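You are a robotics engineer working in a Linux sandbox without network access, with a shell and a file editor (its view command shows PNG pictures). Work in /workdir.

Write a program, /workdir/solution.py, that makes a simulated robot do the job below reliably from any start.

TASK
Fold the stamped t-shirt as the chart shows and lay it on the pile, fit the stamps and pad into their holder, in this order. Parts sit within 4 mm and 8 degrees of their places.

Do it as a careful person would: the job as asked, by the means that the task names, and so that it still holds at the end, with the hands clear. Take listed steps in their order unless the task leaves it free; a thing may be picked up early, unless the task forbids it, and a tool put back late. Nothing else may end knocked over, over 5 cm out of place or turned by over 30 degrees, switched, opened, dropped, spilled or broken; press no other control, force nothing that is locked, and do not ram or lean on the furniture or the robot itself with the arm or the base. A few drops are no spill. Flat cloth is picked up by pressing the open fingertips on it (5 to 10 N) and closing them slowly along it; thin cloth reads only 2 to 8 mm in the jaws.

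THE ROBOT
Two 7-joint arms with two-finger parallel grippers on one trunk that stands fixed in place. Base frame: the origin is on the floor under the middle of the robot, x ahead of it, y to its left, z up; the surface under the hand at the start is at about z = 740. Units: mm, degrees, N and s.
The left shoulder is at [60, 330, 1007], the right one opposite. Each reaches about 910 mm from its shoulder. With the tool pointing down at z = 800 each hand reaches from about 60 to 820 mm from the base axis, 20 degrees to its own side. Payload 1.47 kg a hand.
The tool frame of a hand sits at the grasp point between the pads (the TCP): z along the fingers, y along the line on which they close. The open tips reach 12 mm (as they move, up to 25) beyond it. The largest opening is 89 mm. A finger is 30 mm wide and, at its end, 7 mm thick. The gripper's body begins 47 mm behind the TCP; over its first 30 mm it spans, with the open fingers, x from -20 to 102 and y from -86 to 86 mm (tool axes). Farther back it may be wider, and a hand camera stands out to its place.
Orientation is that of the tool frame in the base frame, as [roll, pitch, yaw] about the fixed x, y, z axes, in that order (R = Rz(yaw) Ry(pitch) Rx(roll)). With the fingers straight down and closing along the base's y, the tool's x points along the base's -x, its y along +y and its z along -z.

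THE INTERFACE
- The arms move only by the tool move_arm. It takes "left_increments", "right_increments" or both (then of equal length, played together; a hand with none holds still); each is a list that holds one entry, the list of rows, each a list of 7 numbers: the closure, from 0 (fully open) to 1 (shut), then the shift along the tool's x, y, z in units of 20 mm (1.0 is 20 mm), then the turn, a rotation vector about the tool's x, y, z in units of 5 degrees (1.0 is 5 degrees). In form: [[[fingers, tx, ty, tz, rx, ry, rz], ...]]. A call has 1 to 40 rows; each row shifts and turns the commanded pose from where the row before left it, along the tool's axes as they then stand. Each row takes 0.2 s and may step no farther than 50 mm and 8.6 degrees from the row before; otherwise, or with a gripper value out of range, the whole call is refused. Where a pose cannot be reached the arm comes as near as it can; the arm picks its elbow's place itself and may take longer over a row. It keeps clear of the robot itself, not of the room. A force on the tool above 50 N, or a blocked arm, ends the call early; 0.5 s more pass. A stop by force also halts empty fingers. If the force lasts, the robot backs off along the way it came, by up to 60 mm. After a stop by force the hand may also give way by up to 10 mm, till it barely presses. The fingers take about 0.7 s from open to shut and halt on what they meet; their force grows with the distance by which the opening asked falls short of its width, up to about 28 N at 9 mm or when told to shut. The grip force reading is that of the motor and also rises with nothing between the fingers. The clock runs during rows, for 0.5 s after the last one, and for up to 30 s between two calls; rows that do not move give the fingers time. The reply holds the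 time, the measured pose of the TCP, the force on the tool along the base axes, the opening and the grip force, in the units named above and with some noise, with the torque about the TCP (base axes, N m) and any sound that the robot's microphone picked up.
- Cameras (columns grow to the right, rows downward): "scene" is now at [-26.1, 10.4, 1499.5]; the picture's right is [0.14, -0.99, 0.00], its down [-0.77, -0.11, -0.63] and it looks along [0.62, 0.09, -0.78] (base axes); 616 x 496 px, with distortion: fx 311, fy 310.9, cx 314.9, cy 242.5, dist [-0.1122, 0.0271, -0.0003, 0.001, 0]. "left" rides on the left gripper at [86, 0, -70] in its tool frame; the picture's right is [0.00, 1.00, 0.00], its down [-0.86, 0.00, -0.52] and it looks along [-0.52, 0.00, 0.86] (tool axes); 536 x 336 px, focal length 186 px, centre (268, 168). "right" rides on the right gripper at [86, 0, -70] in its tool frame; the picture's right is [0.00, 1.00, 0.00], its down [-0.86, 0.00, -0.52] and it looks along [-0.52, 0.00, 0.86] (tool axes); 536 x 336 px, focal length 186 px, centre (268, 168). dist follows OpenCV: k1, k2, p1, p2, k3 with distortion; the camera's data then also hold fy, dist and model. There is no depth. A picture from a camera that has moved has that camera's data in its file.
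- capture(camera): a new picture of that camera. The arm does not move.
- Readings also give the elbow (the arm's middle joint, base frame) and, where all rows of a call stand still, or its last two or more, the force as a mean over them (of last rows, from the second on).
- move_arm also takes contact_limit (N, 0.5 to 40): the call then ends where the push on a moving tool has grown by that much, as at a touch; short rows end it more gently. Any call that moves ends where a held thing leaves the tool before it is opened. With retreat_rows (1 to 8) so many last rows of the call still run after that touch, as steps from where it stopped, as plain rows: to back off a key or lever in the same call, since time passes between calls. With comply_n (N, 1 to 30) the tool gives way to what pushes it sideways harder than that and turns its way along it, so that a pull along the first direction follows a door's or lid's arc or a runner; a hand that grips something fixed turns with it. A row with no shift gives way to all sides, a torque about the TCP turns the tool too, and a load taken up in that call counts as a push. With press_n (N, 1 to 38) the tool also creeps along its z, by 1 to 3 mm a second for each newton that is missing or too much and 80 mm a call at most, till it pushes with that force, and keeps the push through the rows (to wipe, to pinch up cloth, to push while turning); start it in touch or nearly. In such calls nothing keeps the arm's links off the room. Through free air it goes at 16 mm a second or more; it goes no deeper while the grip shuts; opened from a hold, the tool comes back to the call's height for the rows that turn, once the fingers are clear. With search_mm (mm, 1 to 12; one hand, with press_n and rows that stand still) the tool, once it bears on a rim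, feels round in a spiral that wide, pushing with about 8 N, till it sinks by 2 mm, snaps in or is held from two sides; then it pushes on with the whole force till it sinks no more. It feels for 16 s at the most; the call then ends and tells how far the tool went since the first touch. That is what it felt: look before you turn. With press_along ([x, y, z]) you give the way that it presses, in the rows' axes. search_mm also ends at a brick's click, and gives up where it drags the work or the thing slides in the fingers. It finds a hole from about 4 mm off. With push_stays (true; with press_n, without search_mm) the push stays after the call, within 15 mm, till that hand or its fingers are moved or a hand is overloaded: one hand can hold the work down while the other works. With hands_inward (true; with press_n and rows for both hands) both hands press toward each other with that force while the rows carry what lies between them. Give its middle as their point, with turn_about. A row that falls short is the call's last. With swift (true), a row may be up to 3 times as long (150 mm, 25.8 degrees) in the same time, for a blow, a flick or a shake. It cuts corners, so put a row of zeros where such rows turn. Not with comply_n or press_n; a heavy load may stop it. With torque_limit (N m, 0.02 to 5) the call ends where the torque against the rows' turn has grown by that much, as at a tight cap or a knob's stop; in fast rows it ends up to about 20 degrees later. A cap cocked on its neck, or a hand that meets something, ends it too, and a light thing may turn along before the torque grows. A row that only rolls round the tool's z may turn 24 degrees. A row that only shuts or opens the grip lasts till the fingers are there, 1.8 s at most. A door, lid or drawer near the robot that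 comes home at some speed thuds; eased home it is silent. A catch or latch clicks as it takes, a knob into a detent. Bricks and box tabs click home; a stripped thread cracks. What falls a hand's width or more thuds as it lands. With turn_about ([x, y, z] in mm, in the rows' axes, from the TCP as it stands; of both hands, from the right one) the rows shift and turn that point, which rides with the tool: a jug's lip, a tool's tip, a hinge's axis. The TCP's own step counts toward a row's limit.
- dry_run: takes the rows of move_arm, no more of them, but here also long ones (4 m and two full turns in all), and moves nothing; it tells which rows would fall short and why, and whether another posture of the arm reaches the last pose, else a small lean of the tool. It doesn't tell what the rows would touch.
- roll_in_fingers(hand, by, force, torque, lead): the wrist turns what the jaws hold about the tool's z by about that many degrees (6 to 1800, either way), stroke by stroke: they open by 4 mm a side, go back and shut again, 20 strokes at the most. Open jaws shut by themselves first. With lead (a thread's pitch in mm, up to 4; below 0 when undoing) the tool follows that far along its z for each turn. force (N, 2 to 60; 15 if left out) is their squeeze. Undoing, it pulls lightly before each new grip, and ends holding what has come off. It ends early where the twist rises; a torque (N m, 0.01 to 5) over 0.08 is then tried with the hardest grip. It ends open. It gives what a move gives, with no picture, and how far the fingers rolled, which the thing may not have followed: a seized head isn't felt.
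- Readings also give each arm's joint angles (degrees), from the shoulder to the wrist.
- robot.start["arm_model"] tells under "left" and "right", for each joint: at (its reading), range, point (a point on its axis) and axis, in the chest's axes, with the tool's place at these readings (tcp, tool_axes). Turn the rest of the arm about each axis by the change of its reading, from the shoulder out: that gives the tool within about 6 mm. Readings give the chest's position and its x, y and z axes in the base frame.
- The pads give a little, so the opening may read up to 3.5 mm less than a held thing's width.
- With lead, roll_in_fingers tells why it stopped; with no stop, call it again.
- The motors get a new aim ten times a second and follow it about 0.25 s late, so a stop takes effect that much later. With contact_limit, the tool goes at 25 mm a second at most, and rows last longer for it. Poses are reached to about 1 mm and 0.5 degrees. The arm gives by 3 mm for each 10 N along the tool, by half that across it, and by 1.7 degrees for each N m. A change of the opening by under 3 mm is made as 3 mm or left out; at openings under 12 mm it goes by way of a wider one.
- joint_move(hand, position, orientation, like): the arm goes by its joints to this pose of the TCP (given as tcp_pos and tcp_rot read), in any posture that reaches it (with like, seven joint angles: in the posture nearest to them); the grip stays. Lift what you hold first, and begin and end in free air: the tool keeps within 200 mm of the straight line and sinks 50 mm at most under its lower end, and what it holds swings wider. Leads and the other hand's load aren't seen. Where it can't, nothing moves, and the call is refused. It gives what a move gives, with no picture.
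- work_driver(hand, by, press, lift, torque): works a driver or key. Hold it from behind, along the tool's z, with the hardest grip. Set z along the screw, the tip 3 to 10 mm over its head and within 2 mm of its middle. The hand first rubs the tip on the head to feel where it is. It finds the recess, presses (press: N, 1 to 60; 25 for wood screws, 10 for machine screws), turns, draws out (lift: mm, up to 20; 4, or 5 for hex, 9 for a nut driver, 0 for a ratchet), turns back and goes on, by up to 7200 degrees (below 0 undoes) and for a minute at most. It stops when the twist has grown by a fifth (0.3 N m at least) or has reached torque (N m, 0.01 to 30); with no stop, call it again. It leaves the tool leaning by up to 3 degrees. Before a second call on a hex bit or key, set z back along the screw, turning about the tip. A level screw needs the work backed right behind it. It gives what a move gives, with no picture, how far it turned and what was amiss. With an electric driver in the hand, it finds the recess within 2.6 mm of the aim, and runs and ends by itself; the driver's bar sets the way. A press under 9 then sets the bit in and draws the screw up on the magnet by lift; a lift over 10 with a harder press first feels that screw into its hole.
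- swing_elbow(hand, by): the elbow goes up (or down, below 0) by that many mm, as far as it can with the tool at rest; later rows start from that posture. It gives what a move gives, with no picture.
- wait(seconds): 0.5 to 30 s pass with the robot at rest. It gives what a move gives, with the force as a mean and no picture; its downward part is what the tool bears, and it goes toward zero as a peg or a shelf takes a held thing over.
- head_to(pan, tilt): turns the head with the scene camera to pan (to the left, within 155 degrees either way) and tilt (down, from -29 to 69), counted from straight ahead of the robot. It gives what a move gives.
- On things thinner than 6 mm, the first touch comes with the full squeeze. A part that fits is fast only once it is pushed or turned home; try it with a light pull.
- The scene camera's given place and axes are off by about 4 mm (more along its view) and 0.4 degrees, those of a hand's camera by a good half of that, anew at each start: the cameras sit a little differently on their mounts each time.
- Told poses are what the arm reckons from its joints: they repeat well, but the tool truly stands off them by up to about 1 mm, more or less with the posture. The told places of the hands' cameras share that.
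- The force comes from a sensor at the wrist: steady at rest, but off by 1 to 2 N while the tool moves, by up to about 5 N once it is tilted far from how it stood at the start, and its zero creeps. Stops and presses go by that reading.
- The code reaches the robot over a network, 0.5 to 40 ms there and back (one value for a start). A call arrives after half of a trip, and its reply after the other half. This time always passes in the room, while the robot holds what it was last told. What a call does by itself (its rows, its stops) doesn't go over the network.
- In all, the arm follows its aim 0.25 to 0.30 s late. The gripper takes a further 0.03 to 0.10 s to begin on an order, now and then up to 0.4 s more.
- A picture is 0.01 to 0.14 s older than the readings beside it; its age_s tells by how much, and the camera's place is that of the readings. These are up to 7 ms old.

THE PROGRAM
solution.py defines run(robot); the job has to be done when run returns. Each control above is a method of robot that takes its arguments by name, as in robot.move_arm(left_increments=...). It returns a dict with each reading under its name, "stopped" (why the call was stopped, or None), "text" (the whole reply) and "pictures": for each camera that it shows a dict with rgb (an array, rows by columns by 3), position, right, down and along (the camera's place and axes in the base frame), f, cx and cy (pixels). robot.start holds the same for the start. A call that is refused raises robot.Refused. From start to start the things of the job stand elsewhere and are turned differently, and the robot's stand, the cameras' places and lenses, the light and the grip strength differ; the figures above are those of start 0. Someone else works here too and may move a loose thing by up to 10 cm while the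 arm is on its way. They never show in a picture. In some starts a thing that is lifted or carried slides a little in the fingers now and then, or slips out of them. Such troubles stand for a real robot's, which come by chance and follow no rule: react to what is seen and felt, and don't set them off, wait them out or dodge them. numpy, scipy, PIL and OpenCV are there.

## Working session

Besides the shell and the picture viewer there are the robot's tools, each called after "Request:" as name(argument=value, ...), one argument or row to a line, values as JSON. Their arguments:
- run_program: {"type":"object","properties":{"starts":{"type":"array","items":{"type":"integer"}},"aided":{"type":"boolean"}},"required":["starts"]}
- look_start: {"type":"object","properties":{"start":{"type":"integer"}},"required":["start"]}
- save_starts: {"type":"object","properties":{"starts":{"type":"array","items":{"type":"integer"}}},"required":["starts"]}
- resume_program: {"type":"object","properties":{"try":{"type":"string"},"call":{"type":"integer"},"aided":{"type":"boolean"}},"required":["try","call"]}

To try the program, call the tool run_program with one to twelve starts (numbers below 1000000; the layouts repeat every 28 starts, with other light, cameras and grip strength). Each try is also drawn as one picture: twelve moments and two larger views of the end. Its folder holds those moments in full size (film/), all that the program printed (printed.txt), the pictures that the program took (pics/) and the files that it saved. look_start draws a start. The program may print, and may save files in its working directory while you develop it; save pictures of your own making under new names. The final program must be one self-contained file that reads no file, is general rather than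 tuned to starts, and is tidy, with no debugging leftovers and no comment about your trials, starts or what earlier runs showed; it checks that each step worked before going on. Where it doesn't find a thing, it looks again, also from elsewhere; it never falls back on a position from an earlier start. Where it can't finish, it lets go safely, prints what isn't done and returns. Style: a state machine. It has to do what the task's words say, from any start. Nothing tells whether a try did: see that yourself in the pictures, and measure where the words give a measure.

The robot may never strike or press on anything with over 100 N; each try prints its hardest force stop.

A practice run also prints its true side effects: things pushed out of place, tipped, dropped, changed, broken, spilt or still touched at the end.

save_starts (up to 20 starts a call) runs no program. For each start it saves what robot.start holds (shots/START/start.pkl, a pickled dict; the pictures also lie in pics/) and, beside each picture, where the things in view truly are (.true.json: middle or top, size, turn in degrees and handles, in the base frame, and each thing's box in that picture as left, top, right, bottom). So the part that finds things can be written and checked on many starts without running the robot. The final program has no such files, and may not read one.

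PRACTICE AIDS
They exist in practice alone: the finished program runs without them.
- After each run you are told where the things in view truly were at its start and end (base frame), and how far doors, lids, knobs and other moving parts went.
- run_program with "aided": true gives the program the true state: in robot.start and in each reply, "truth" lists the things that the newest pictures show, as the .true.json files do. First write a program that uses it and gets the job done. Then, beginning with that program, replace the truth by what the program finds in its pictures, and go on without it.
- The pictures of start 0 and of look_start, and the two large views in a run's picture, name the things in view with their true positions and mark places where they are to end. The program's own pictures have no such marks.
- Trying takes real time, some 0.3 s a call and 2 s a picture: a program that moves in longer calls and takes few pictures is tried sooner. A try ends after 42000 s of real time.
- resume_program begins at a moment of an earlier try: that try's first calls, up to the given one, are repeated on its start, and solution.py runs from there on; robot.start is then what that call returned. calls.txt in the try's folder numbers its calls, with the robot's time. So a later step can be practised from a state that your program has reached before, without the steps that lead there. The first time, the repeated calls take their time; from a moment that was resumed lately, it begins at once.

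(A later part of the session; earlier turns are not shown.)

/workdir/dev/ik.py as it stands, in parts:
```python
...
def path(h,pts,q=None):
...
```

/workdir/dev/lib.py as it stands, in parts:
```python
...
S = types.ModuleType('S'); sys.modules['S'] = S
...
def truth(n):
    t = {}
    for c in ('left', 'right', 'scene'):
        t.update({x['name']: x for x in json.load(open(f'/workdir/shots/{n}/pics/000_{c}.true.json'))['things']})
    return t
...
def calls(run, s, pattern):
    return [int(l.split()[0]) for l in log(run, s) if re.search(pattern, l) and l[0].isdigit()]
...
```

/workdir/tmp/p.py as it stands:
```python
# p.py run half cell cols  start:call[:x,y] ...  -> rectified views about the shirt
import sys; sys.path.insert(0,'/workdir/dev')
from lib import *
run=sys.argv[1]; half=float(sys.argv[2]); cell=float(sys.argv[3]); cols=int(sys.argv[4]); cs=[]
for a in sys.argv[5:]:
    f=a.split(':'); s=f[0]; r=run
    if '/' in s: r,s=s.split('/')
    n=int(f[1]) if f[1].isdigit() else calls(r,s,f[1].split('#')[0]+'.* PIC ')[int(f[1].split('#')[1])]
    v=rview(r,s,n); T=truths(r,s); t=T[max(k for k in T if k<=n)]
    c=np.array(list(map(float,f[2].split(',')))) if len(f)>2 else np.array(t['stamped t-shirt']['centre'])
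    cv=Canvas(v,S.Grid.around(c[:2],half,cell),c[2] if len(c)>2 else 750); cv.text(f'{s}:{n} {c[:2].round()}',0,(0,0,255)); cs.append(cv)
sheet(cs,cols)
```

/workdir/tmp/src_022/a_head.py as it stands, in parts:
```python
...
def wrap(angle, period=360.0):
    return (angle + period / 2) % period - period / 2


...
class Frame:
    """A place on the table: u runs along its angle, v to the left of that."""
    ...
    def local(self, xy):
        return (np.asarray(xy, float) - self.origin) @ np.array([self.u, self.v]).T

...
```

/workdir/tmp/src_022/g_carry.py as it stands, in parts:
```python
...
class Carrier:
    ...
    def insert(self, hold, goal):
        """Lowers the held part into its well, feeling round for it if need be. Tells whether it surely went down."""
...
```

Request:
run_program(
  starts=[398,402,403,405,409,414,417,404,413,400,396,416],
  aided=true,
)

```text
start 398: the program ran to its end; ended at 603 s after 345 calls; force stops 0; side effects: none; picture: runs/022_start398/film.png
truly, at the start (base frame, mm): stamped t-shirt middle [585.0, -134.0, 766.0], its own corners (two of the hem, then the upper outer ends) [[603.0, -140.0, 741.0], [567.0, -84.0, 741.0], [543.0, -48.0, 745.0], [654.0, -205.0, 741.0]], the middle of its top edge [580.0, -19.0, 741.0], 24% lying open; stamp holder middle [667.0, 105.0, 748.0], turned 59.0 degrees; round fabric stamp middle [515.0, 207.0, 754.0], turned 99.0 degrees; square fabric stamp middle [384.0, 114.0, 754.0], turned 158.0 degrees; hexagon fabric stamp middle [526.0, 281.0, 754.0], turned -28.0 degrees; oblong fabric stamp middle [528.0, 91.0, 754.0], turned 152.0 degrees; fabric ink pad middle [439.0, 13.0, 751.0], turned 96.0 degrees
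truly, at the end (base frame, mm): stamped t-shirt middle [641.0, -545.0, 795.0], its own corners (two of the hem, then the upper outer ends) [[733.0, -544.0, 786.0], [694.0, -600.0, 799.0], [681.0, -582.0, 800.0], [662.0, -585.0, 790.0]], the middle of its top edge [752.0, -586.0, 783.0], 28% lying open; stamp holder middle [668.0, 102.0, 748.0], turned 60.0 degrees; round fabric stamp middle [612.0, 67.0, 762.0], turned 76.0 degrees; square fabric stamp middle [641.0, 118.0, 762.0], turned -120.0 degrees; hexagon fabric stamp middle [664.0, 37.0, 762.0], turned -60.0 degrees; oblong fabric stamp middle [692.0, 88.0, 762.0], turned 60.0 degrees; fabric ink pad middle [695.0, 151.0, 759.0], turned 60.0 degrees
Trying to put the holder back: stopped in row 1 (left hand): the held thing left the tool; the commanded pose is now the measured one
Done.

start 402: the program ran to its end; ended at 619 s after 373 calls; force stops 0; side effects: none; picture: runs/022_start402/film.png
truly, at the start (base frame, mm): stamped t-shirt middle [540.0, -232.0, 766.0], its own corners (two of the hem, then the upper outer ends) [[556.0, -242.0, 741.0], [534.0, -179.0, 741.0], [519.0, -140.0, 745.0], [591.0, -317.0, 741.0]], the middle of its top edge [561.0, -119.0, 741.0], 24% lying open; stamp holder middle [657.0, 70.0, 748.0], turned 13.0 degrees; round fabric stamp middle [517.0, 329.0, 754.0], turned 156.0 degrees; square fabric stamp middle [512.0, 197.0, 754.0], turned -41.0 degrees; hexagon fabric stamp middle [361.0, -44.0, 754.0], turned 144.0 degrees; oblong fabric stamp middle [509.0, 44.0, 754.0], turned 112.0 degrees; fabric ink pad middle [397.0, 216.0, 751.0], turned -108.0 degrees; folding chart middle [881.0, -202.0, 873.0], turned -90.0 degrees
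truly, at the end (base frame, mm): stamped t-shirt middle [522.0, -649.0, 796.0], its own corners (two of the hem, then the upper outer ends) [[608.0, -642.0, 788.0], [575.0, -715.0, 788.0], [550.0, -711.0, 799.0], [607.0, -621.0, 795.0]], the middle of its top edge [634.0, -706.0, 782.0], 29% lying open; stamp holder middle [655.0, 69.0, 748.0], turned 14.0 degrees; round fabric stamp middle [591.0, 84.0, 762.0], turned 132.0 degrees; square fabric stamp middle [647.0, 100.0, 762.0], turned -76.0 degrees; hexagon fabric stamp middle [606.0, 26.0, 762.0], turned 134.0 degrees; oblong fabric stamp middle [663.0, 43.0, 762.0], turned 14.0 degrees; fabric ink pad middle [709.0, 83.0, 759.0], turned -165.0 degrees; folded t-shirt middle [531.0, -652.0, 771.0], turned -114.0 degrees; folded t-shirt middle [536.0, -650.0, 750.0], turned -118.0 degrees
Done.

start 403: the program ran to its end; ended at 532 s after 299 calls; force stops 0; side effects: none; picture: runs/022_start403/film.png
truly, at the start (base frame, mm): stamped t-shirt middle [631.0, -130.0, 766.0], its own corners (two of the hem, then the upper outer ends) [[646.0, -141.0, 741.0], [629.0, -77.0, 741.0], [617.0, -36.0, 745.0], [675.0, -218.0, 741.0]], the middle of its top edge [661.0, -19.0, 741.0], 23% lying open; stamp holder middle [733.0, 179.0, 748.0], turned 99.0 degrees; round fabric stamp middle [528.0, 73.0, 754.0], turned 18.0 degrees; square fabric stamp middle [511.0, 342.0, 754.0], turned -125.0 degrees; hexagon fabric stamp middle [396.0, 22.0, 754.0], turned 103.0 degrees; oblong fabric stamp middle [576.0, 157.0, 754.0], turned -51.0 degrees; fabric ink pad middle [595.0, 328.0, 751.0], turned 0.0 degrees; folded t-shirt middle [620.0, -454.0, 771.0], turned -86.0 degrees; folded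 t-shirt middle [632.0, -447.0, 750.0], turned -88.0 degrees
truly, at the end (base frame, mm): stamped t-shirt middle [607.0, -456.0, 795.0], its own corners (two of the hem, then the upper outer ends) [[684.0, -420.0, 788.0], [677.0, -477.0, 799.0], [661.0, -457.0, 804.0], [643.0, -479.0, 798.0]], the middle of its top edge [727.0, -462.0, 783.0], 27% lying open; stamp holder middle [736.0, 179.0, 748.0], turned 99.0 degrees; round fabric stamp middle [715.0, 117.0, 762.0], turned 29.0 degrees; square fabric stamp middle [706.0, 174.0, 762.0], turned -171.0 degrees; hexagon fabric stamp middle [774.0, 126.0, 762.0], turned 99.0 degrees; oblong fabric stamp middle [763.0, 184.0, 762.0], turned -81.0 degrees; fabric ink pad middle [727.0, 235.0, 759.0], turned -81.0 degrees
Done.

start 405: the program ran to its end; ended at 689 s after 367 calls; force stops 0; side effects: none; picture: runs/022_start405/film.png
truly, at the start (base frame, mm): stamped t-shirt middle [648.0, -322.0, 766.0], its own corners (two of the hem, then the upper outer ends) [[666.0, -325.0, 741.0], [621.0, -276.0, 741.0], [592.0, -245.0, 745.0], [728.0, -380.0, 741.0]], the middle of its top edge [623.0, -210.0, 741.0], 24% lying open; stamp holder middle [567.0, -50.0, 748.0], turned 100.0 degrees; round fabric stamp middle [542.0, 275.0, 754.0], turned -84.0 degrees; square fabric stamp middle [483.0, 154.0, 754.0], turned -39.0 degrees; hexagon fabric stamp middle [430.0, -55.0, 754.0], turned -57.0 degrees; oblong fabric stamp middle [412.0, 99.0, 754.0], turned -63.0 degrees; fabric ink pad middle [683.0, 267.0, 751.0], turned -51.0 degrees
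truly, at the end (base frame, mm): stamped t-shirt middle [599.0, -653.0, 796.0], its own corners (two of the hem, then the upper outer ends) [[675.0, -595.0, 786.0], [667.0, -679.0, 787.0], [679.0, -678.0, 788.0], [640.0, -595.0, 794.0]], the middle of its top edge [714.0, -611.0, 776.0], 28% lying open; stamp holder middle [566.0, -54.0, 748.0], turned 99.0 degrees; round fabric stamp middle [545.0, -117.0, 762.0], turned -149.0 degrees; square fabric stamp middle [537.0, -58.0, 762.0], turned -81.0 degrees; hexagon fabric stamp middle [604.0, -108.0, 762.0], turned -81.0 degrees; oblong fabric stamp middle [594.0, -50.0, 762.0], turned -81.0 degrees; fabric ink pad middle [556.0, 0.0, 759.0], turned -81.0 degrees
Done.

start 409: the program ran to its end; ended at 686 s after 421 calls; force stops 0; side effects: none; picture: runs/022_start409/film.png
truly, at the start (base frame, mm): stamped t-shirt middle [549.0, -266.0, 766.0], its own corners (two of the hem, then the upper outer ends) [[567.0, -273.0, 741.0], [533.0, -215.0, 741.0], [512.0, -179.0, 745.0], [615.0, -340.0, 741.0]], the middle of its top edge [550.0, -151.0, 741.0], 24% lying open; stamp holder middle [714.0, 112.0, 748.0], turned 96.0 degrees; round fabric stamp middle [484.0, 47.0, 754.0], turned -83.0 degrees; square fabric stamp middle [557.0, 299.0, 754.0], turned -14.0 degrees; hexagon fabric stamp middle [397.0, 142.0, 754.0], turned 128.0 degrees; oblong fabric stamp middle [517.0, 173.0, 754.0], turned 151.0 degrees; fabric ink pad middle [554.0, -39.0, 751.0], turned -94.0 degrees
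truly, at the end (base frame, mm): stamped t-shirt middle [678.0, -677.0, 795.0], its own corners (two of the hem, then the upper outer ends) [[752.0, -643.0, 788.0], [760.0, -684.0, 787.0], [685.0, -646.0, 803.0], [697.0, -681.0, 799.0]], the middle of its top edge [800.0, -657.0, 783.0], 28% lying open; stamp holder middle [715.0, 111.0, 748.0], turned 97.0 degrees; round fabric stamp middle [690.0, 51.0, 762.0], turned -113.0 degrees; square fabric stamp middle [685.0, 108.0, 762.0], turned 7.0 degrees; hexagon fabric stamp middle [751.0, 56.0, 762.0], turned 96.0 degrees; oblong fabric stamp middle [742.0, 116.0, 762.0], turned 97.0 degrees; fabric ink pad middle [707.0, 166.0, 759.0], turned -83.0 degrees
Trying to clear the work zone: stopped in row 6 (left hand): the held thing left the tool; the commanded pose is now the measured one
Trying to put the holder back: stopped in row 6 (left hand): the held thing left the tool; the commanded pose is now the measured one
Trying to put the holder back: stopped in row 11 (left hand): the held thing left the tool; the commanded pose is now the measured one
Trying to fit the stamps and the pad: stopped in row 13 (left hand): the held thing left the tool; the commanded pose is now the measured one
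Done.

start 414: the program ran to its end; ended at 233 s after 125 calls; force stops 0; side effects: none; picture: runs/022_start414/film.png
truly, at the start (base frame, mm): stamped t-shirt middle [561.0, -195.0, 766.0], its own corners (two of the hem, then the upper outer ends) [[578.0, -204.0, 741.0], [549.0, -143.0, 741.0], [531.0, -105.0, 745.0], [620.0, -275.0, 741.0]], the middle of its top edge [571.0, -81.0, 741.0], 24% lying open; stamp holder middle [717.0, 33.0, 748.0], turned 161.0 degrees; round fabric stamp middle [480.0, 302.0, 754.0], turned -178.0 degrees; square fabric stamp middle [342.0, 295.0, 754.0], turned -96.0 degrees; hexagon fabric stamp middle [398.0, -70.0, 754.0], turned 174.0 degrees; oblong fabric stamp middle [387.0, 169.0, 754.0], turned -22.0 degrees; fabric ink pad middle [552.0, 169.0, 751.0], turned 174.0 degrees
truly, at the end (base frame, mm): stamped t-shirt middle [601.0, -90.0, 747.0], its own corners (two of the hem, then the upper outer ends) [[513.0, -68.0, 752.0], [697.0, 151.0, 761.0], [400.0, 20.0, 741.0], [718.0, -269.0, 758.0]], the middle of its top edge [503.0, -181.0, 754.0], 59% lying open; stamp holder middle [709.0, 296.0, 748.0], turned 180.0 degrees; round fabric stamp middle [480.0, 302.0, 754.0], turned -178.0 degrees; square fabric stamp middle [342.0, 295.0, 754.0], turned -96.0 degrees; hexagon fabric stamp middle [404.0, 249.0, 754.0], turned 175.0 degrees; oblong fabric stamp middle [420.0, 344.0, 754.0], turned -22.0 degrees; fabric ink pad middle [548.0, 376.0, 751.0], turned 174.0 degrees; folded t-shirt middle [502.0, -542.0, 771.0], turned -80.0 degrees; folded t-shirt middle [513.0, -531.0, 750.0], turned -83.0 degrees

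start 417: the program ran to its end; ended at 789 s after 462 calls; force stops 0; side effects: none; picture: runs/022_start417/film.png
truly, at the start (base frame, mm): stamped t-shirt middle [615.0, -353.0, 766.0], its own corners (two of the hem, then the upper outer ends) [[630.0, -365.0, 741.0], [617.0, -299.0, 741.0], [609.0, -258.0, 745.0], [652.0, -444.0, 741.0]], the middle of its top edge [654.0, -244.0, 741.0], 24% lying open; stamp holder middle [672.0, -122.0, 748.0], turned 125.0 degrees; round fabric stamp middle [362.0, -66.0, 754.0], turned -161.0 degrees; square fabric stamp middle [407.0, 165.0, 754.0], turned 36.0 degrees; hexagon fabric stamp middle [389.0, -149.0, 754.0], turned -27.0 degrees; oblong fabric stamp middle [493.0, 124.0, 754.0], turned 136.0 degrees; fabric ink pad middle [484.0, -136.0, 751.0], turned 14.0 degrees; folding chart middle [864.0, -467.0, 873.0], turned -97.0 degrees; folded t-shirt middle [540.0, -644.0, 771.0], turned -89.0 degrees; folded t-shirt middle [550.0, -640.0, 750.0], turned -91.0 degrees
truly, at the end (base frame, mm): stamped t-shirt middle [524.0, -639.0, 795.0], its own corners (two of the hem, then the upper outer ends) [[601.0, -616.0, 786.0], [601.0, -655.0, 788.0], [589.0, -685.0, 798.0], [535.0, -617.0, 796.0]], the middle of its top edge [648.0, -624.0, 783.0], 27% lying open; stamp holder middle [674.0, -117.0, 748.0], turned 123.0 degrees; round fabric stamp middle [679.0, -183.0, 762.0], turned 155.0 degrees; square fabric stamp middle [648.0, -133.0, 762.0], turned 33.0 degrees; hexagon fabric stamp middle [730.0, -151.0, 762.0], turned -57.0 degrees; oblong fabric stamp middle [696.0, -102.0, 762.0], turned 123.0 degrees; fabric ink pad middle [643.0, -70.0, 759.0], turned -57.0 degrees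; folded t-shirt middle [536.0, -641.0, 771.0], turned -87.0 degrees; folded t-shirt middle [544.0, -641.0, 750.0], turned -90.0 degrees
Trying to clear the work zone: stopped in row 16 (left hand): the held thing left the tool; the commanded pose is now the measured one
Trying to clear the work zone: stopped in row 1 (left hand): the held thing left the tool; the commanded pose is now the measured one
Trying to clear the work zone: stopped in row 8 (left hand): the held thing left the tool; the commanded pose is now the measured one
Trying to put the holder back: stopped in row 5 (left hand): the held thing left the tool; the commanded pose is now the measured one
Trying to fit the stamps and the pad: stopped in row 1 (left hand): the held thing left the tool; the commanded pose is now the measured one
Done.

start 404: the program ran to its end; ended at 910 s after 642 calls; force stops 0; side effects: none; picture: runs/022_start404/film.png
truly, at the start (base frame, mm): stamped t-shirt middle [551.0, -147.0, 766.0], its own corners (two of the hem, then the upper outer ends) [[570.0, -153.0, 741.0], [531.0, -98.0, 741.0], [507.0, -64.0, 745.0], [623.0, -215.0, 741.0]], the middle of its top edge [542.0, -33.0, 741.0], 24% lying open; stamp holder middle [623.0, 177.0, 748.0], turned -177.0 degrees; round fabric stamp middle [325.0, 65.0, 754.0], turned 159.0 degrees; square fabric stamp middle [528.0, 337.0, 754.0], turned -179.0 degrees; hexagon fabric stamp middle [442.0, 43.0, 754.0], turned -2.0 degrees; oblong fabric stamp middle [351.0, 296.0, 754.0], turned -89.0 degrees; fabric ink pad middle [415.0, 206.0, 751.0], turned 0.0 degrees; folding chart middle [760.0, -145.0, 873.0], turned -77.0 degrees
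truly, at the end (base frame, mm): stamped t-shirt middle [424.0, -547.0, 798.0], its own corners (two of the hem, then the upper outer ends) [[350.0, -563.0, 783.0], [449.0, -633.0, 783.0], [502.0, -574.0, 786.0], [466.0, -506.0, 782.0]], the middle of its top edge [562.0, -523.0, 780.0], 28% lying open; stamp holder middle [626.0, 180.0, 748.0], turned -177.0 degrees; round fabric stamp middle [686.0, 151.0, 762.0], turned -171.0 degrees; square fabric stamp middle [627.0, 149.0, 762.0], turned -177.0 degrees; hexagon fabric stamp middle [683.0, 210.0, 762.0], turned 63.0 degrees; oblong fabric stamp middle [624.0, 213.0, 767.0], turned -177.0 degrees; fabric ink pad middle [571.0, 177.0, 759.0], turned 3.0 degrees; folded t-shirt middle [445.0, -541.0, 771.0], turned -75.0 degrees; folded t-shirt middle [452.0, -530.0, 750.0], turned -78.0 degrees
Trying to fit the stamps and the pad: stopped in row 1 (left hand): the force on the tool changed by as much as was asked; the commanded pose now lies on the row's line, as far along as the tool got
Trying to fit the stamps and the pad: stopped in row 1 (left hand): the force on the tool changed by as much as was asked; the commanded pose now lies on the row's line, as far along as the tool got

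start 413: the program ran to its end; ended at 529 s after 289 calls; force stops 0; side effects: none; picture: runs/022_start413/film.png
truly, at the start (base frame, mm): stamped t-shirt middle [479.0, -81.0, 766.0], its own corners (two of the hem, then the upper outer ends) [[494.0, -93.0, 741.0], [479.0, -28.0, 741.0], [468.0, 13.0, 745.0], [520.0, -171.0, 741.0]], the middle of its top edge [513.0, 28.0, 741.0], 24% lying open; stamp holder middle [540.0, 179.0, 748.0], turned 40.0 degrees; round fabric stamp middle [282.0, 410.0, 754.0], turned -51.0 degrees; square fabric stamp middle [350.0, 185.0, 754.0], turned 7.0 degrees; hexagon fabric stamp middle [391.0, 362.0, 754.0], turned 124.0 degrees; oblong fabric stamp middle [341.0, 56.0, 754.0], turned -23.0 degrees; fabric ink pad middle [517.0, 426.0, 751.0], turned 98.0 degrees
truly, at the end (base frame, mm): stamped t-shirt middle [395.0, -524.0, 796.0], its own corners (two of the hem, then the upper outer ends) [[495.0, -518.0, 793.0], [493.0, -573.0, 789.0], [416.0, -575.0, 805.0], [396.0, -435.0, 794.0]], the middle of its top edge [507.0, -549.0, 785.0], 25% lying open; stamp holder middle [538.0, 183.0, 748.0], turned 40.0 degrees; round fabric stamp middle [474.0, 169.0, 762.0], turned -66.0 degrees; square fabric stamp middle [517.0, 206.0, 762.0], turned 40.0 degrees; hexagon fabric stamp middle [512.0, 123.0, 762.0], turned 101.0 degrees; oblong fabric stamp middle [556.0, 163.0, 762.0], turned 40.0 degrees; fabric ink pad middle [581.0, 219.0, 759.0], turned 40.0 degrees; folded t-shirt middle [409.0, -533.0, 771.0], turned -99.0 degrees; folded t-shirt middle [415.0, -539.0, 750.0], turned -101.0 degrees; bar tray middle [538.0, 900.0, 745.0], turned -90.0 degrees; side bar middle [573.0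, 825.0, 752.0], turned 0.0 degrees
Done.

start 400: the program ran to its end; ended at 490 s after 297 calls; force stops 0; side effects: none; picture: runs/022_start400/film.png
truly, at the start (base frame, mm): stamped t-shirt middle [400.0, -165.0, 766.0], its own corners (two of the hem, then the upper outer ends) [[414.0, -178.0, 741.0], [405.0, -112.0, 741.0], [399.0, -71.0, 745.0], [433.0, -259.0, 741.0]], the middle of its top edge [445.0, -59.0, 741.0], 24% lying open; stamp holder middle [535.0, 186.0, 748.0], turned -7.0 degrees; round fabric stamp middle [249.0, 329.0, 754.0], turned 128.0 degrees; square fabric stamp middle [343.0, 180.0, 754.0], turned -28.0 degrees; hexagon fabric stamp middle [523.0, 335.0, 754.0], turned 158.0 degrees; oblong fabric stamp middle [351.0, 30.0, 754.0], turned -44.0 degrees; fabric ink pad middle [342.0, 323.0, 751.0], turned 12.0 degrees; folding chart middle [743.0, -141.0, 873.0], turned -91.0 degrees
truly, at the end (base frame, mm): stamped t-shirt middle [547.0, -484.0, 795.0], its own corners (two of the hem, then the upper outer ends) [[644.0, -504.0, 786.0], [587.0, -553.0, 795.0], [548.0, -526.0, 807.0], [616.0, -475.0, 794.0]], the middle of its top edge [630.0, -572.0, 783.0], 28% lying open; stamp holder middle [536.0, 184.0, 748.0], turned -7.0 degrees; round fabric stamp middle [249.0, 329.0, 754.0], turned 128.0 degrees; square fabric stamp middle [436.0, 313.0, 754.0], turned -28.0 degrees; hexagon fabric stamp middle [476.0, 162.0, 762.0], turned 113.0 degrees; oblong fabric stamp middle [404.0, 393.0, 754.0], turned 46.0 degrees; fabric ink pad middle [593.0, 177.0, 759.0], turned -7.0 degrees; bar tray middle [538.0, 900.0, 745.0], turned -90.0 degrees; side bar middle [573.0, 825.0, 752.0],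 turned 0.0 degrees
Trying to fit the stamps and the pad: the right hand fell short
Trying to fit the stamps and the pad: the right hand fell short
Trying to fit the stamps and the pad: the right hand fell short
Trying to fit the stamps and the pad: the right hand fell short
Trying to fit the stamps and the pad: the right hand fell short
Trying to fit the stamps and the pad: the right hand fell short
Trying to fit the stamps and the pad: the right hand fell short
Trying to fit the stamps and the pad: the right hand fell short
Trying to fit the stamps and the pad: the right hand fell short
Trying to fit the stamps and the pad: the right hand fell short
Trying to fit the stamps and the pad: the right hand fell short
Trying to fit the stamps and the pad: the right hand fell short
Trying to fit the stamps and the pad: the right hand fell short
Trying to fit the stamps and the pad: the right hand fell short
Trying to fit the stamps and the pad: the right hand fell short
Trying to fit the stamps and the pad: the right hand fell short
Trying to fit the stamps and the pad: the right hand fell short
Trying to fit the stamps and the pad: the right hand fell short
Trying to fit the stamps and the pad: the right hand fell short
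Trying to fit the stamps and the pad: the right hand fell short
Trying to fit the stamps and the pad: the right hand fell short
Trying to fit the stamps and the pad: the right hand fell short
3, in rest
    self.travel(goals)
    ~~~~~~~~~~~^^^^^^^
  File "solution.py", line 372, in travel
    self.move({hand: self.way_to(hand, goal, height) for hand, goal in goals.items()},
    ~~~~~~~~~^^^^^^^^^^^^^^^^^^^^^^^^^^^^^^^^^^^^^^^^^^^^^^^^^^^^^^^^^^^^^^^^^^^^^^^^^
              step=70, turn=18, curved=True, swift=True)
              ^^^^^^^^^^^^^^^^^^^^^^^^^^^^^^^^^^^^^^^^^^
  File "solution.py", line 356, in move
    raise Trouble(stopped)
<run_path>.Trouble: the right hand fell short

start 396: the program ran to its end; ended at 1059 s after 679 calls; force stops 0; side effects: none; picture: runs/022_start396/film.png
truly, at the start (base frame, mm): stamped t-shirt middle [603.0, -591.0, 766.0], its own corners (two of the hem, then the upper outer ends) [[622.0, -595.0, 741.0], [580.0, -543.0, 741.0], [553.0, -510.0, 745.0], [679.0, -654.0, 741.0]], the middle of its top edge [587.0, -477.0, 741.0], 24% lying open; stamp holder middle [679.0, -209.0, 748.0], turned 82.0 degrees; round fabric stamp middle [466.0, -332.0, 754.0], turned 141.0 degrees; square fabric stamp middle [404.0, -35.0, 754.0], turned -91.0 degrees; hexagon fabric stamp middle [348.0, -200.0, 754.0], turned 99.0 degrees; oblong fabric stamp middle [341.0, -316.0, 754.0], turned -173.0 degrees; fabric ink pad middle [486.0, -72.0, 751.0], turned 169.0 degrees
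truly, at the end (base frame, mm): stamped t-shirt middle [471.0, -961.0, 797.0], its own corners (two of the hem, then the upper outer ends) [[554.0, -936.0, 787.0], [533.0, -999.0, 795.0], [491.0, -1001.0, 794.0], [521.0, -912.0, 803.0]], the middle of its top edge [598.0, -974.0, 783.0], 27% lying open; stamp holder middle [684.0, -212.0, 748.0], turned 83.0 degrees; round fabric stamp middle [647.0, -266.0, 762.0], turned -171.0 degrees; square fabric stamp middle [653.0, -208.0, 762.0], turned -96.0 degrees; hexagon fabric stamp middle [708.0, -273.0, 762.0], turned -156.0 degrees; oblong fabric stamp middle [712.0, -216.0, 762.0], turned -97.0 degrees; fabric ink pad middle [690.0, -157.0, 759.0], turned 83.0 degrees; folded t-shirt middle [483.0, -960.0, 771.0], turned -93.0 degrees; folded t-shirt middle [489.0, -967.0, 750.0], turned -96.0 degrees

start 416: the program ran to its end; ended at 785 s after 452 calls; force stops 0; side effects: none; picture: runs/022_start416/film.png
truly, at the start (base frame, mm): stamped t-shirt middle [529.0, -539.0, 766.0], its own corners (two of the hem, then the upper outer ends) [[544.0, -550.0, 741.0], [526.0, -486.0, 741.0], [514.0, -446.0, 745.0], [574.0, -627.0, 741.0]], the middle of its top edge [558.0, -428.0, 741.0], 24% lying open; stamp holder middle [687.0, -180.0, 748.0], turned 31.0 degrees; round fabric stamp middle [423.0, -331.0, 754.0], turned 178.0 degrees; square fabric stamp middle [501.0, -177.0, 754.0], turned -6.0 degrees; hexagon fabric stamp middle [329.0, -207.0, 754.0], turned 92.0 degrees; oblong fabric stamp middle [372.0, -85.0, 754.0], turned -104.0 degrees; fabric ink pad middle [383.0, 30.0, 751.0], turned -98.0 degrees
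truly, at the end (base frame, mm): stamped t-shirt middle [490.0, -837.0, 796.0], its own corners (two of the hem, then the upper outer ends) [[556.0, -787.0, 787.0], [577.0, -841.0, 784.0], [548.0, -859.0, 806.0], [532.0, -770.0, 801.0]], the middle of its top edge [604.0, -808.0, 783.0], 27% lying open; stamp holder middle [689.0, -180.0, 748.0], turned 31.0 degrees; round fabric stamp middle [623.0, -184.0, 762.0], turned -105.0 degrees; square fabric stamp middle [673.0, -154.0, 762.0], turned -59.0 degrees; hexagon fabric stamp middle [654.0, -234.0, 762.0], turned 152.0 degrees; oblong fabric stamp middle [704.0, -203.0, 762.0], turned -149.0 degrees; fabric ink pad middle [736.0, -152.0, 759.0], turned 31.0 degrees; folded t-shirt middle [497.0, -839.0, 771.0], turned -73.0 degrees; folded t-shirt middle [504.0, -837.0, 750.0], turned -75.0 degrees
Trying to clear the work zone: stopped in row 2 (left hand): the held thing left the tool; the commanded pose is now the measured one
Done.
```

```bash
cd /workdir; python3 tmp/p.py 022 160 0.95 4 $(for s in 398 402 403 405 409 417 404 413 400 396 416; do echo $s:inspect#0; done)
```

```text
(no output)
```

View /workdir/tmp/a.png

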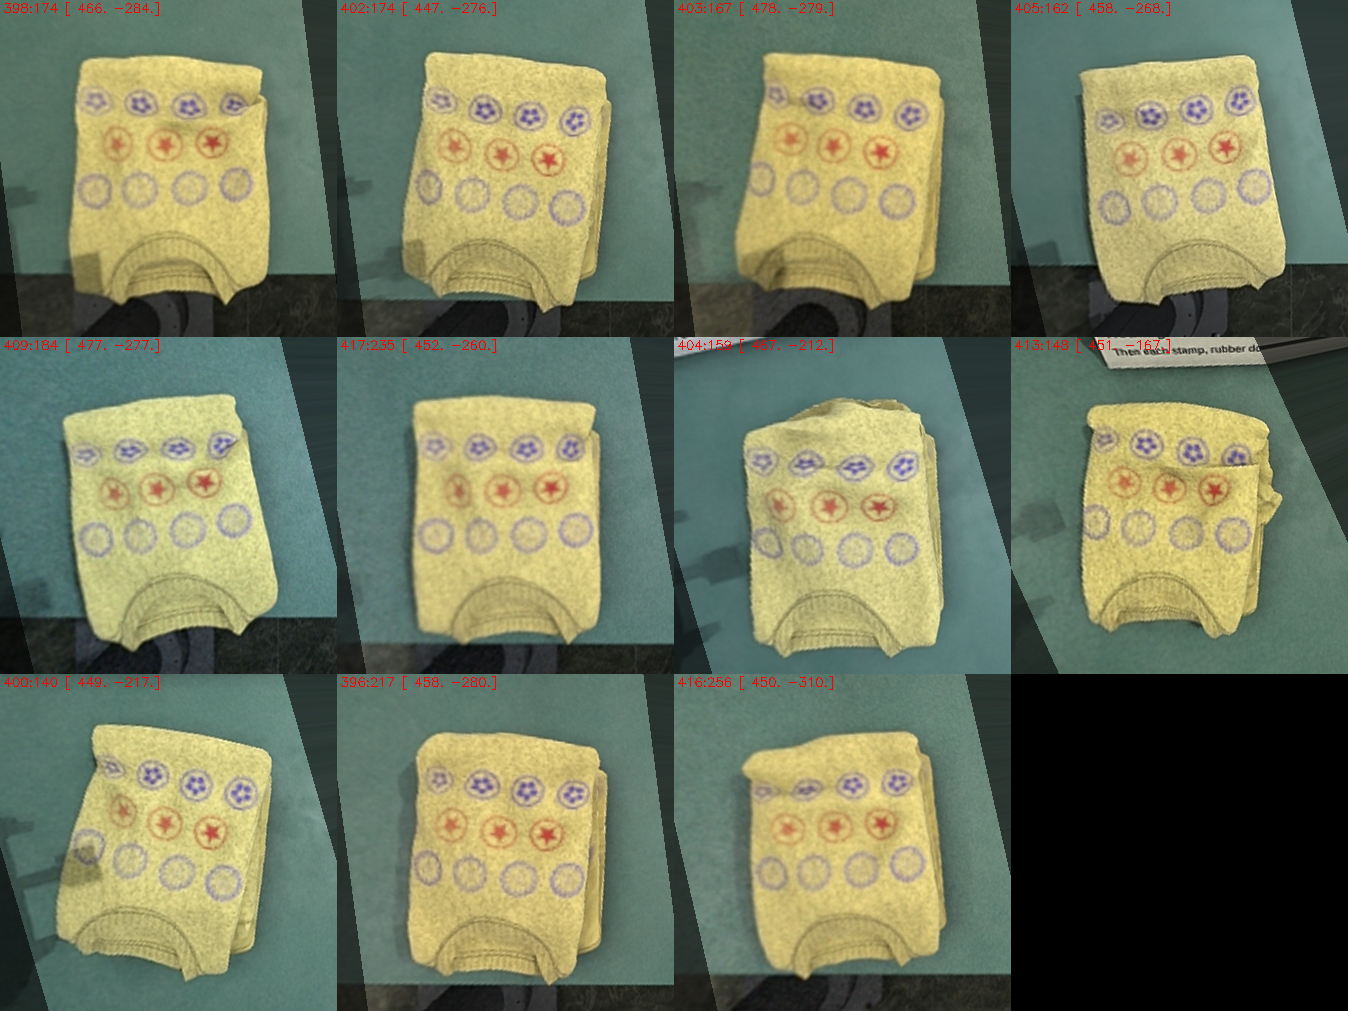

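```bash
cd /workdir && cat > tmp/t20.py <<'E'
# t20.py run starts : shirt against the top slab, at INSPECT and at the end of RETURN_PILE; pile against home
import sys; sys.path.insert(0,'/workdir/dev')
from lib import *
run=sys.argv[1]; r=lambda x: np.round(x).astype(int).tolist()
for s in sys.argv[2:]:
    rows=[json.loads(l) for l in open(f'/workdir/runs/{run}_start{s}/truth.jsonl')]
    def at(n):
        sh=slabs=None
        for x in rows:
            if x['n']>n: break
            sl=[t for t in x['things'] if t['name']=='folded t-shirt']
            if len(sl)==2: slabs=sorted(sl,key=lambda t:-t['centre'][2])
            sh=next((t for t in x['things'] if t['name']=='stamped t-shirt'),sh)
        return sh,slabs
    F=lambda t:S.Frame(np.array(t['centre'][:2]),t['yaw']+90)
    ins=calls(run,s,'inspect.* PIC'); ret=calls(run,s,'return_pile.* PIC')
    if not ins: continue
    home=at(calls(run,s,'survey_pile.* PIC')[-1])[1]
    for n in ins[-1:]+ret[-1:]:
        sh,sl=at(n); f=F(sl[0]); c=f.local(np.array(sh['corners'])[:,:2]); c=c[np.lexsort((c[:,1]>0,c[:,0]>0))]
        print(s,n,'mid',r(f.local(sh['centre'][:2])),'corners',*r(c),'neck',r(f.local(sh['neck'][:2])),int(sh['neck'][2]),'top',int(sh['top_z']),'low slab',r(f.local(sl[1]['centre'][:2])),r(S.wrap(F(sl[1]).angle-f.angle)),
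              *(['HOME',r(F(home[0]).local(f.origin)),r(S.wrap(f.angle-F(home[0]).angle))] if n!=ins[-1] else []))
E
python3 tmp/t20.py 022 398 402 403 405 409 417 404 413 400 396 416
```

```text
398 174 mid [-10, 5] corners [-101, -81] [-108, 83] [113, -72] [89, 102] neck [108, 15] 784 top 816 low slab [11, -1] -3
398 209 mid [-10, 5] corners [-102, -81] [-109, 85] [113, -76] [90, 100] neck [108, 13] 783 top 816 low slab [4, 6] -4 HOME [-2, -4] 1
402 174 mid [-10, -1] corners [-112, -81] [-108, 81] [101, -94] [116, 75] neck [114, -5] 783 top 817 low slab [11, -2] -2
402 210 mid [-9, -1] corners [-114, -80] [-105, 85] [101, -97] [118, 72] neck [116, -7] 782 top 816 low slab [4, 4] -4 HOME [-4, 1] 3
403 167 mid [-10, -2] corners [-107, -77] [-108, 78] [101, -97] [108, 70] neck [108, -17] 783 top 818 low slab [13, -1] -2
403 198 mid [-9, -1] corners [-109, -77] [-106, 81] [100, -99] [112, 68] neck [110, -20] 783 top 818 low slab [9, 2] -3 HOME [-4, 0] 2
405 162 mid [-5, 3] corners [-103, -81] [-106, 80] [118, -76] [109, 93] neck [118, 13] 779 top 817 low slab [21, -1] -3
405 193 mid [-3, 4] corners [-102, -82] [-106, 79] [121, -73] [109, 95] neck [119, 15] 776 top 817 low slab [10, 3] -3 HOME [-7, 2] 0
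409 184 mid [-18, 7] corners [-111, -75] [-113, 82] [105, -72] [94, 99] neck [105, 8] 783 top 821 low slab [15, 5] -3
409 221 mid [-19, 7] corners [-114, -75] [-114, 85] [104, -74] [95, 97] neck [105, 6] 783 top 816 low slab [9, 6] -3 HOME [-3, 3] 2
417 235 mid [-12, 3] corners [-106, -79] [-106, 87] [109, -78] [103, 91] neck [110, 11] 783 top 818 low slab [11, 1] -3
417 266 mid [-12, 3] corners [-105, -81] [-109, 89] [111, -78] [106, 91] neck [113, 11] 783 top 815 low slab [8, 0] -3 HOME [-4, 3] 2
404 159 mid [-23, -1] corners [-94, -74] [-112, 69] [104, -95] [111, 81] neck [116, -15] 781 top 828 low slab [10, 3] -3
404 193 mid [-22, 0] corners [-93, -77] [-120, 65] [107, -93] [112, 84] neck [118, -13] 780 top 828 low slab [10, 9] -3 HOME [-2, 3] 1
413 148 mid [-15, 7] corners [-97, -84] [-96, 86] [104, -69] [103, 69] neck [98, 0] 784 top 820 low slab [11, -3] -3
413 187 mid [-15, 7] corners [-99, -84] [-105, 81] [103, -70] [104, 68] neck [99, 0] 785 top 821 low slab [7, -5] -2 HOME [-6, -1] 11
400 140 mid [-10, -1] corners [-112, -76] [-105, 84] [96, -98] [110, 69] neck [107, -20] 783 top 818 low slab [13, -4] -2
400 170 mid [-10, 0] corners [-112, -76] [-104, 86] [96, -98] [110, 69] neck [109, -20] 783 top 818 low slab [3, 3] -3 HOME [3, 42] -10
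396 217 mid [-13, -2] corners [-110, -70] [-105, 79] [107, -88] [118, 61] neck [113, -9] 783 top 821 low slab [10, 0] -3
396 249 mid [-12, -2] corners [-110, -72] [-105, 80] [109, -88] [119, 62] neck [116, -8] 783 top 821 low slab [6, -7] -3 HOME [-4, 6] 2
416 256 mid [-7, 2] corners [-91, -80] [-103, 79] [110, -81] [108, 83] neck [110, -3] 783 top 820 low slab [13, 7] -2
416 287 mid [-6, 4] corners [-97, -77] [-103, 84] [111, -80] [110, 83] neck [111, -2] 783 top 820 low slab [7, 0] -2 HOME [11, 1] -13
```

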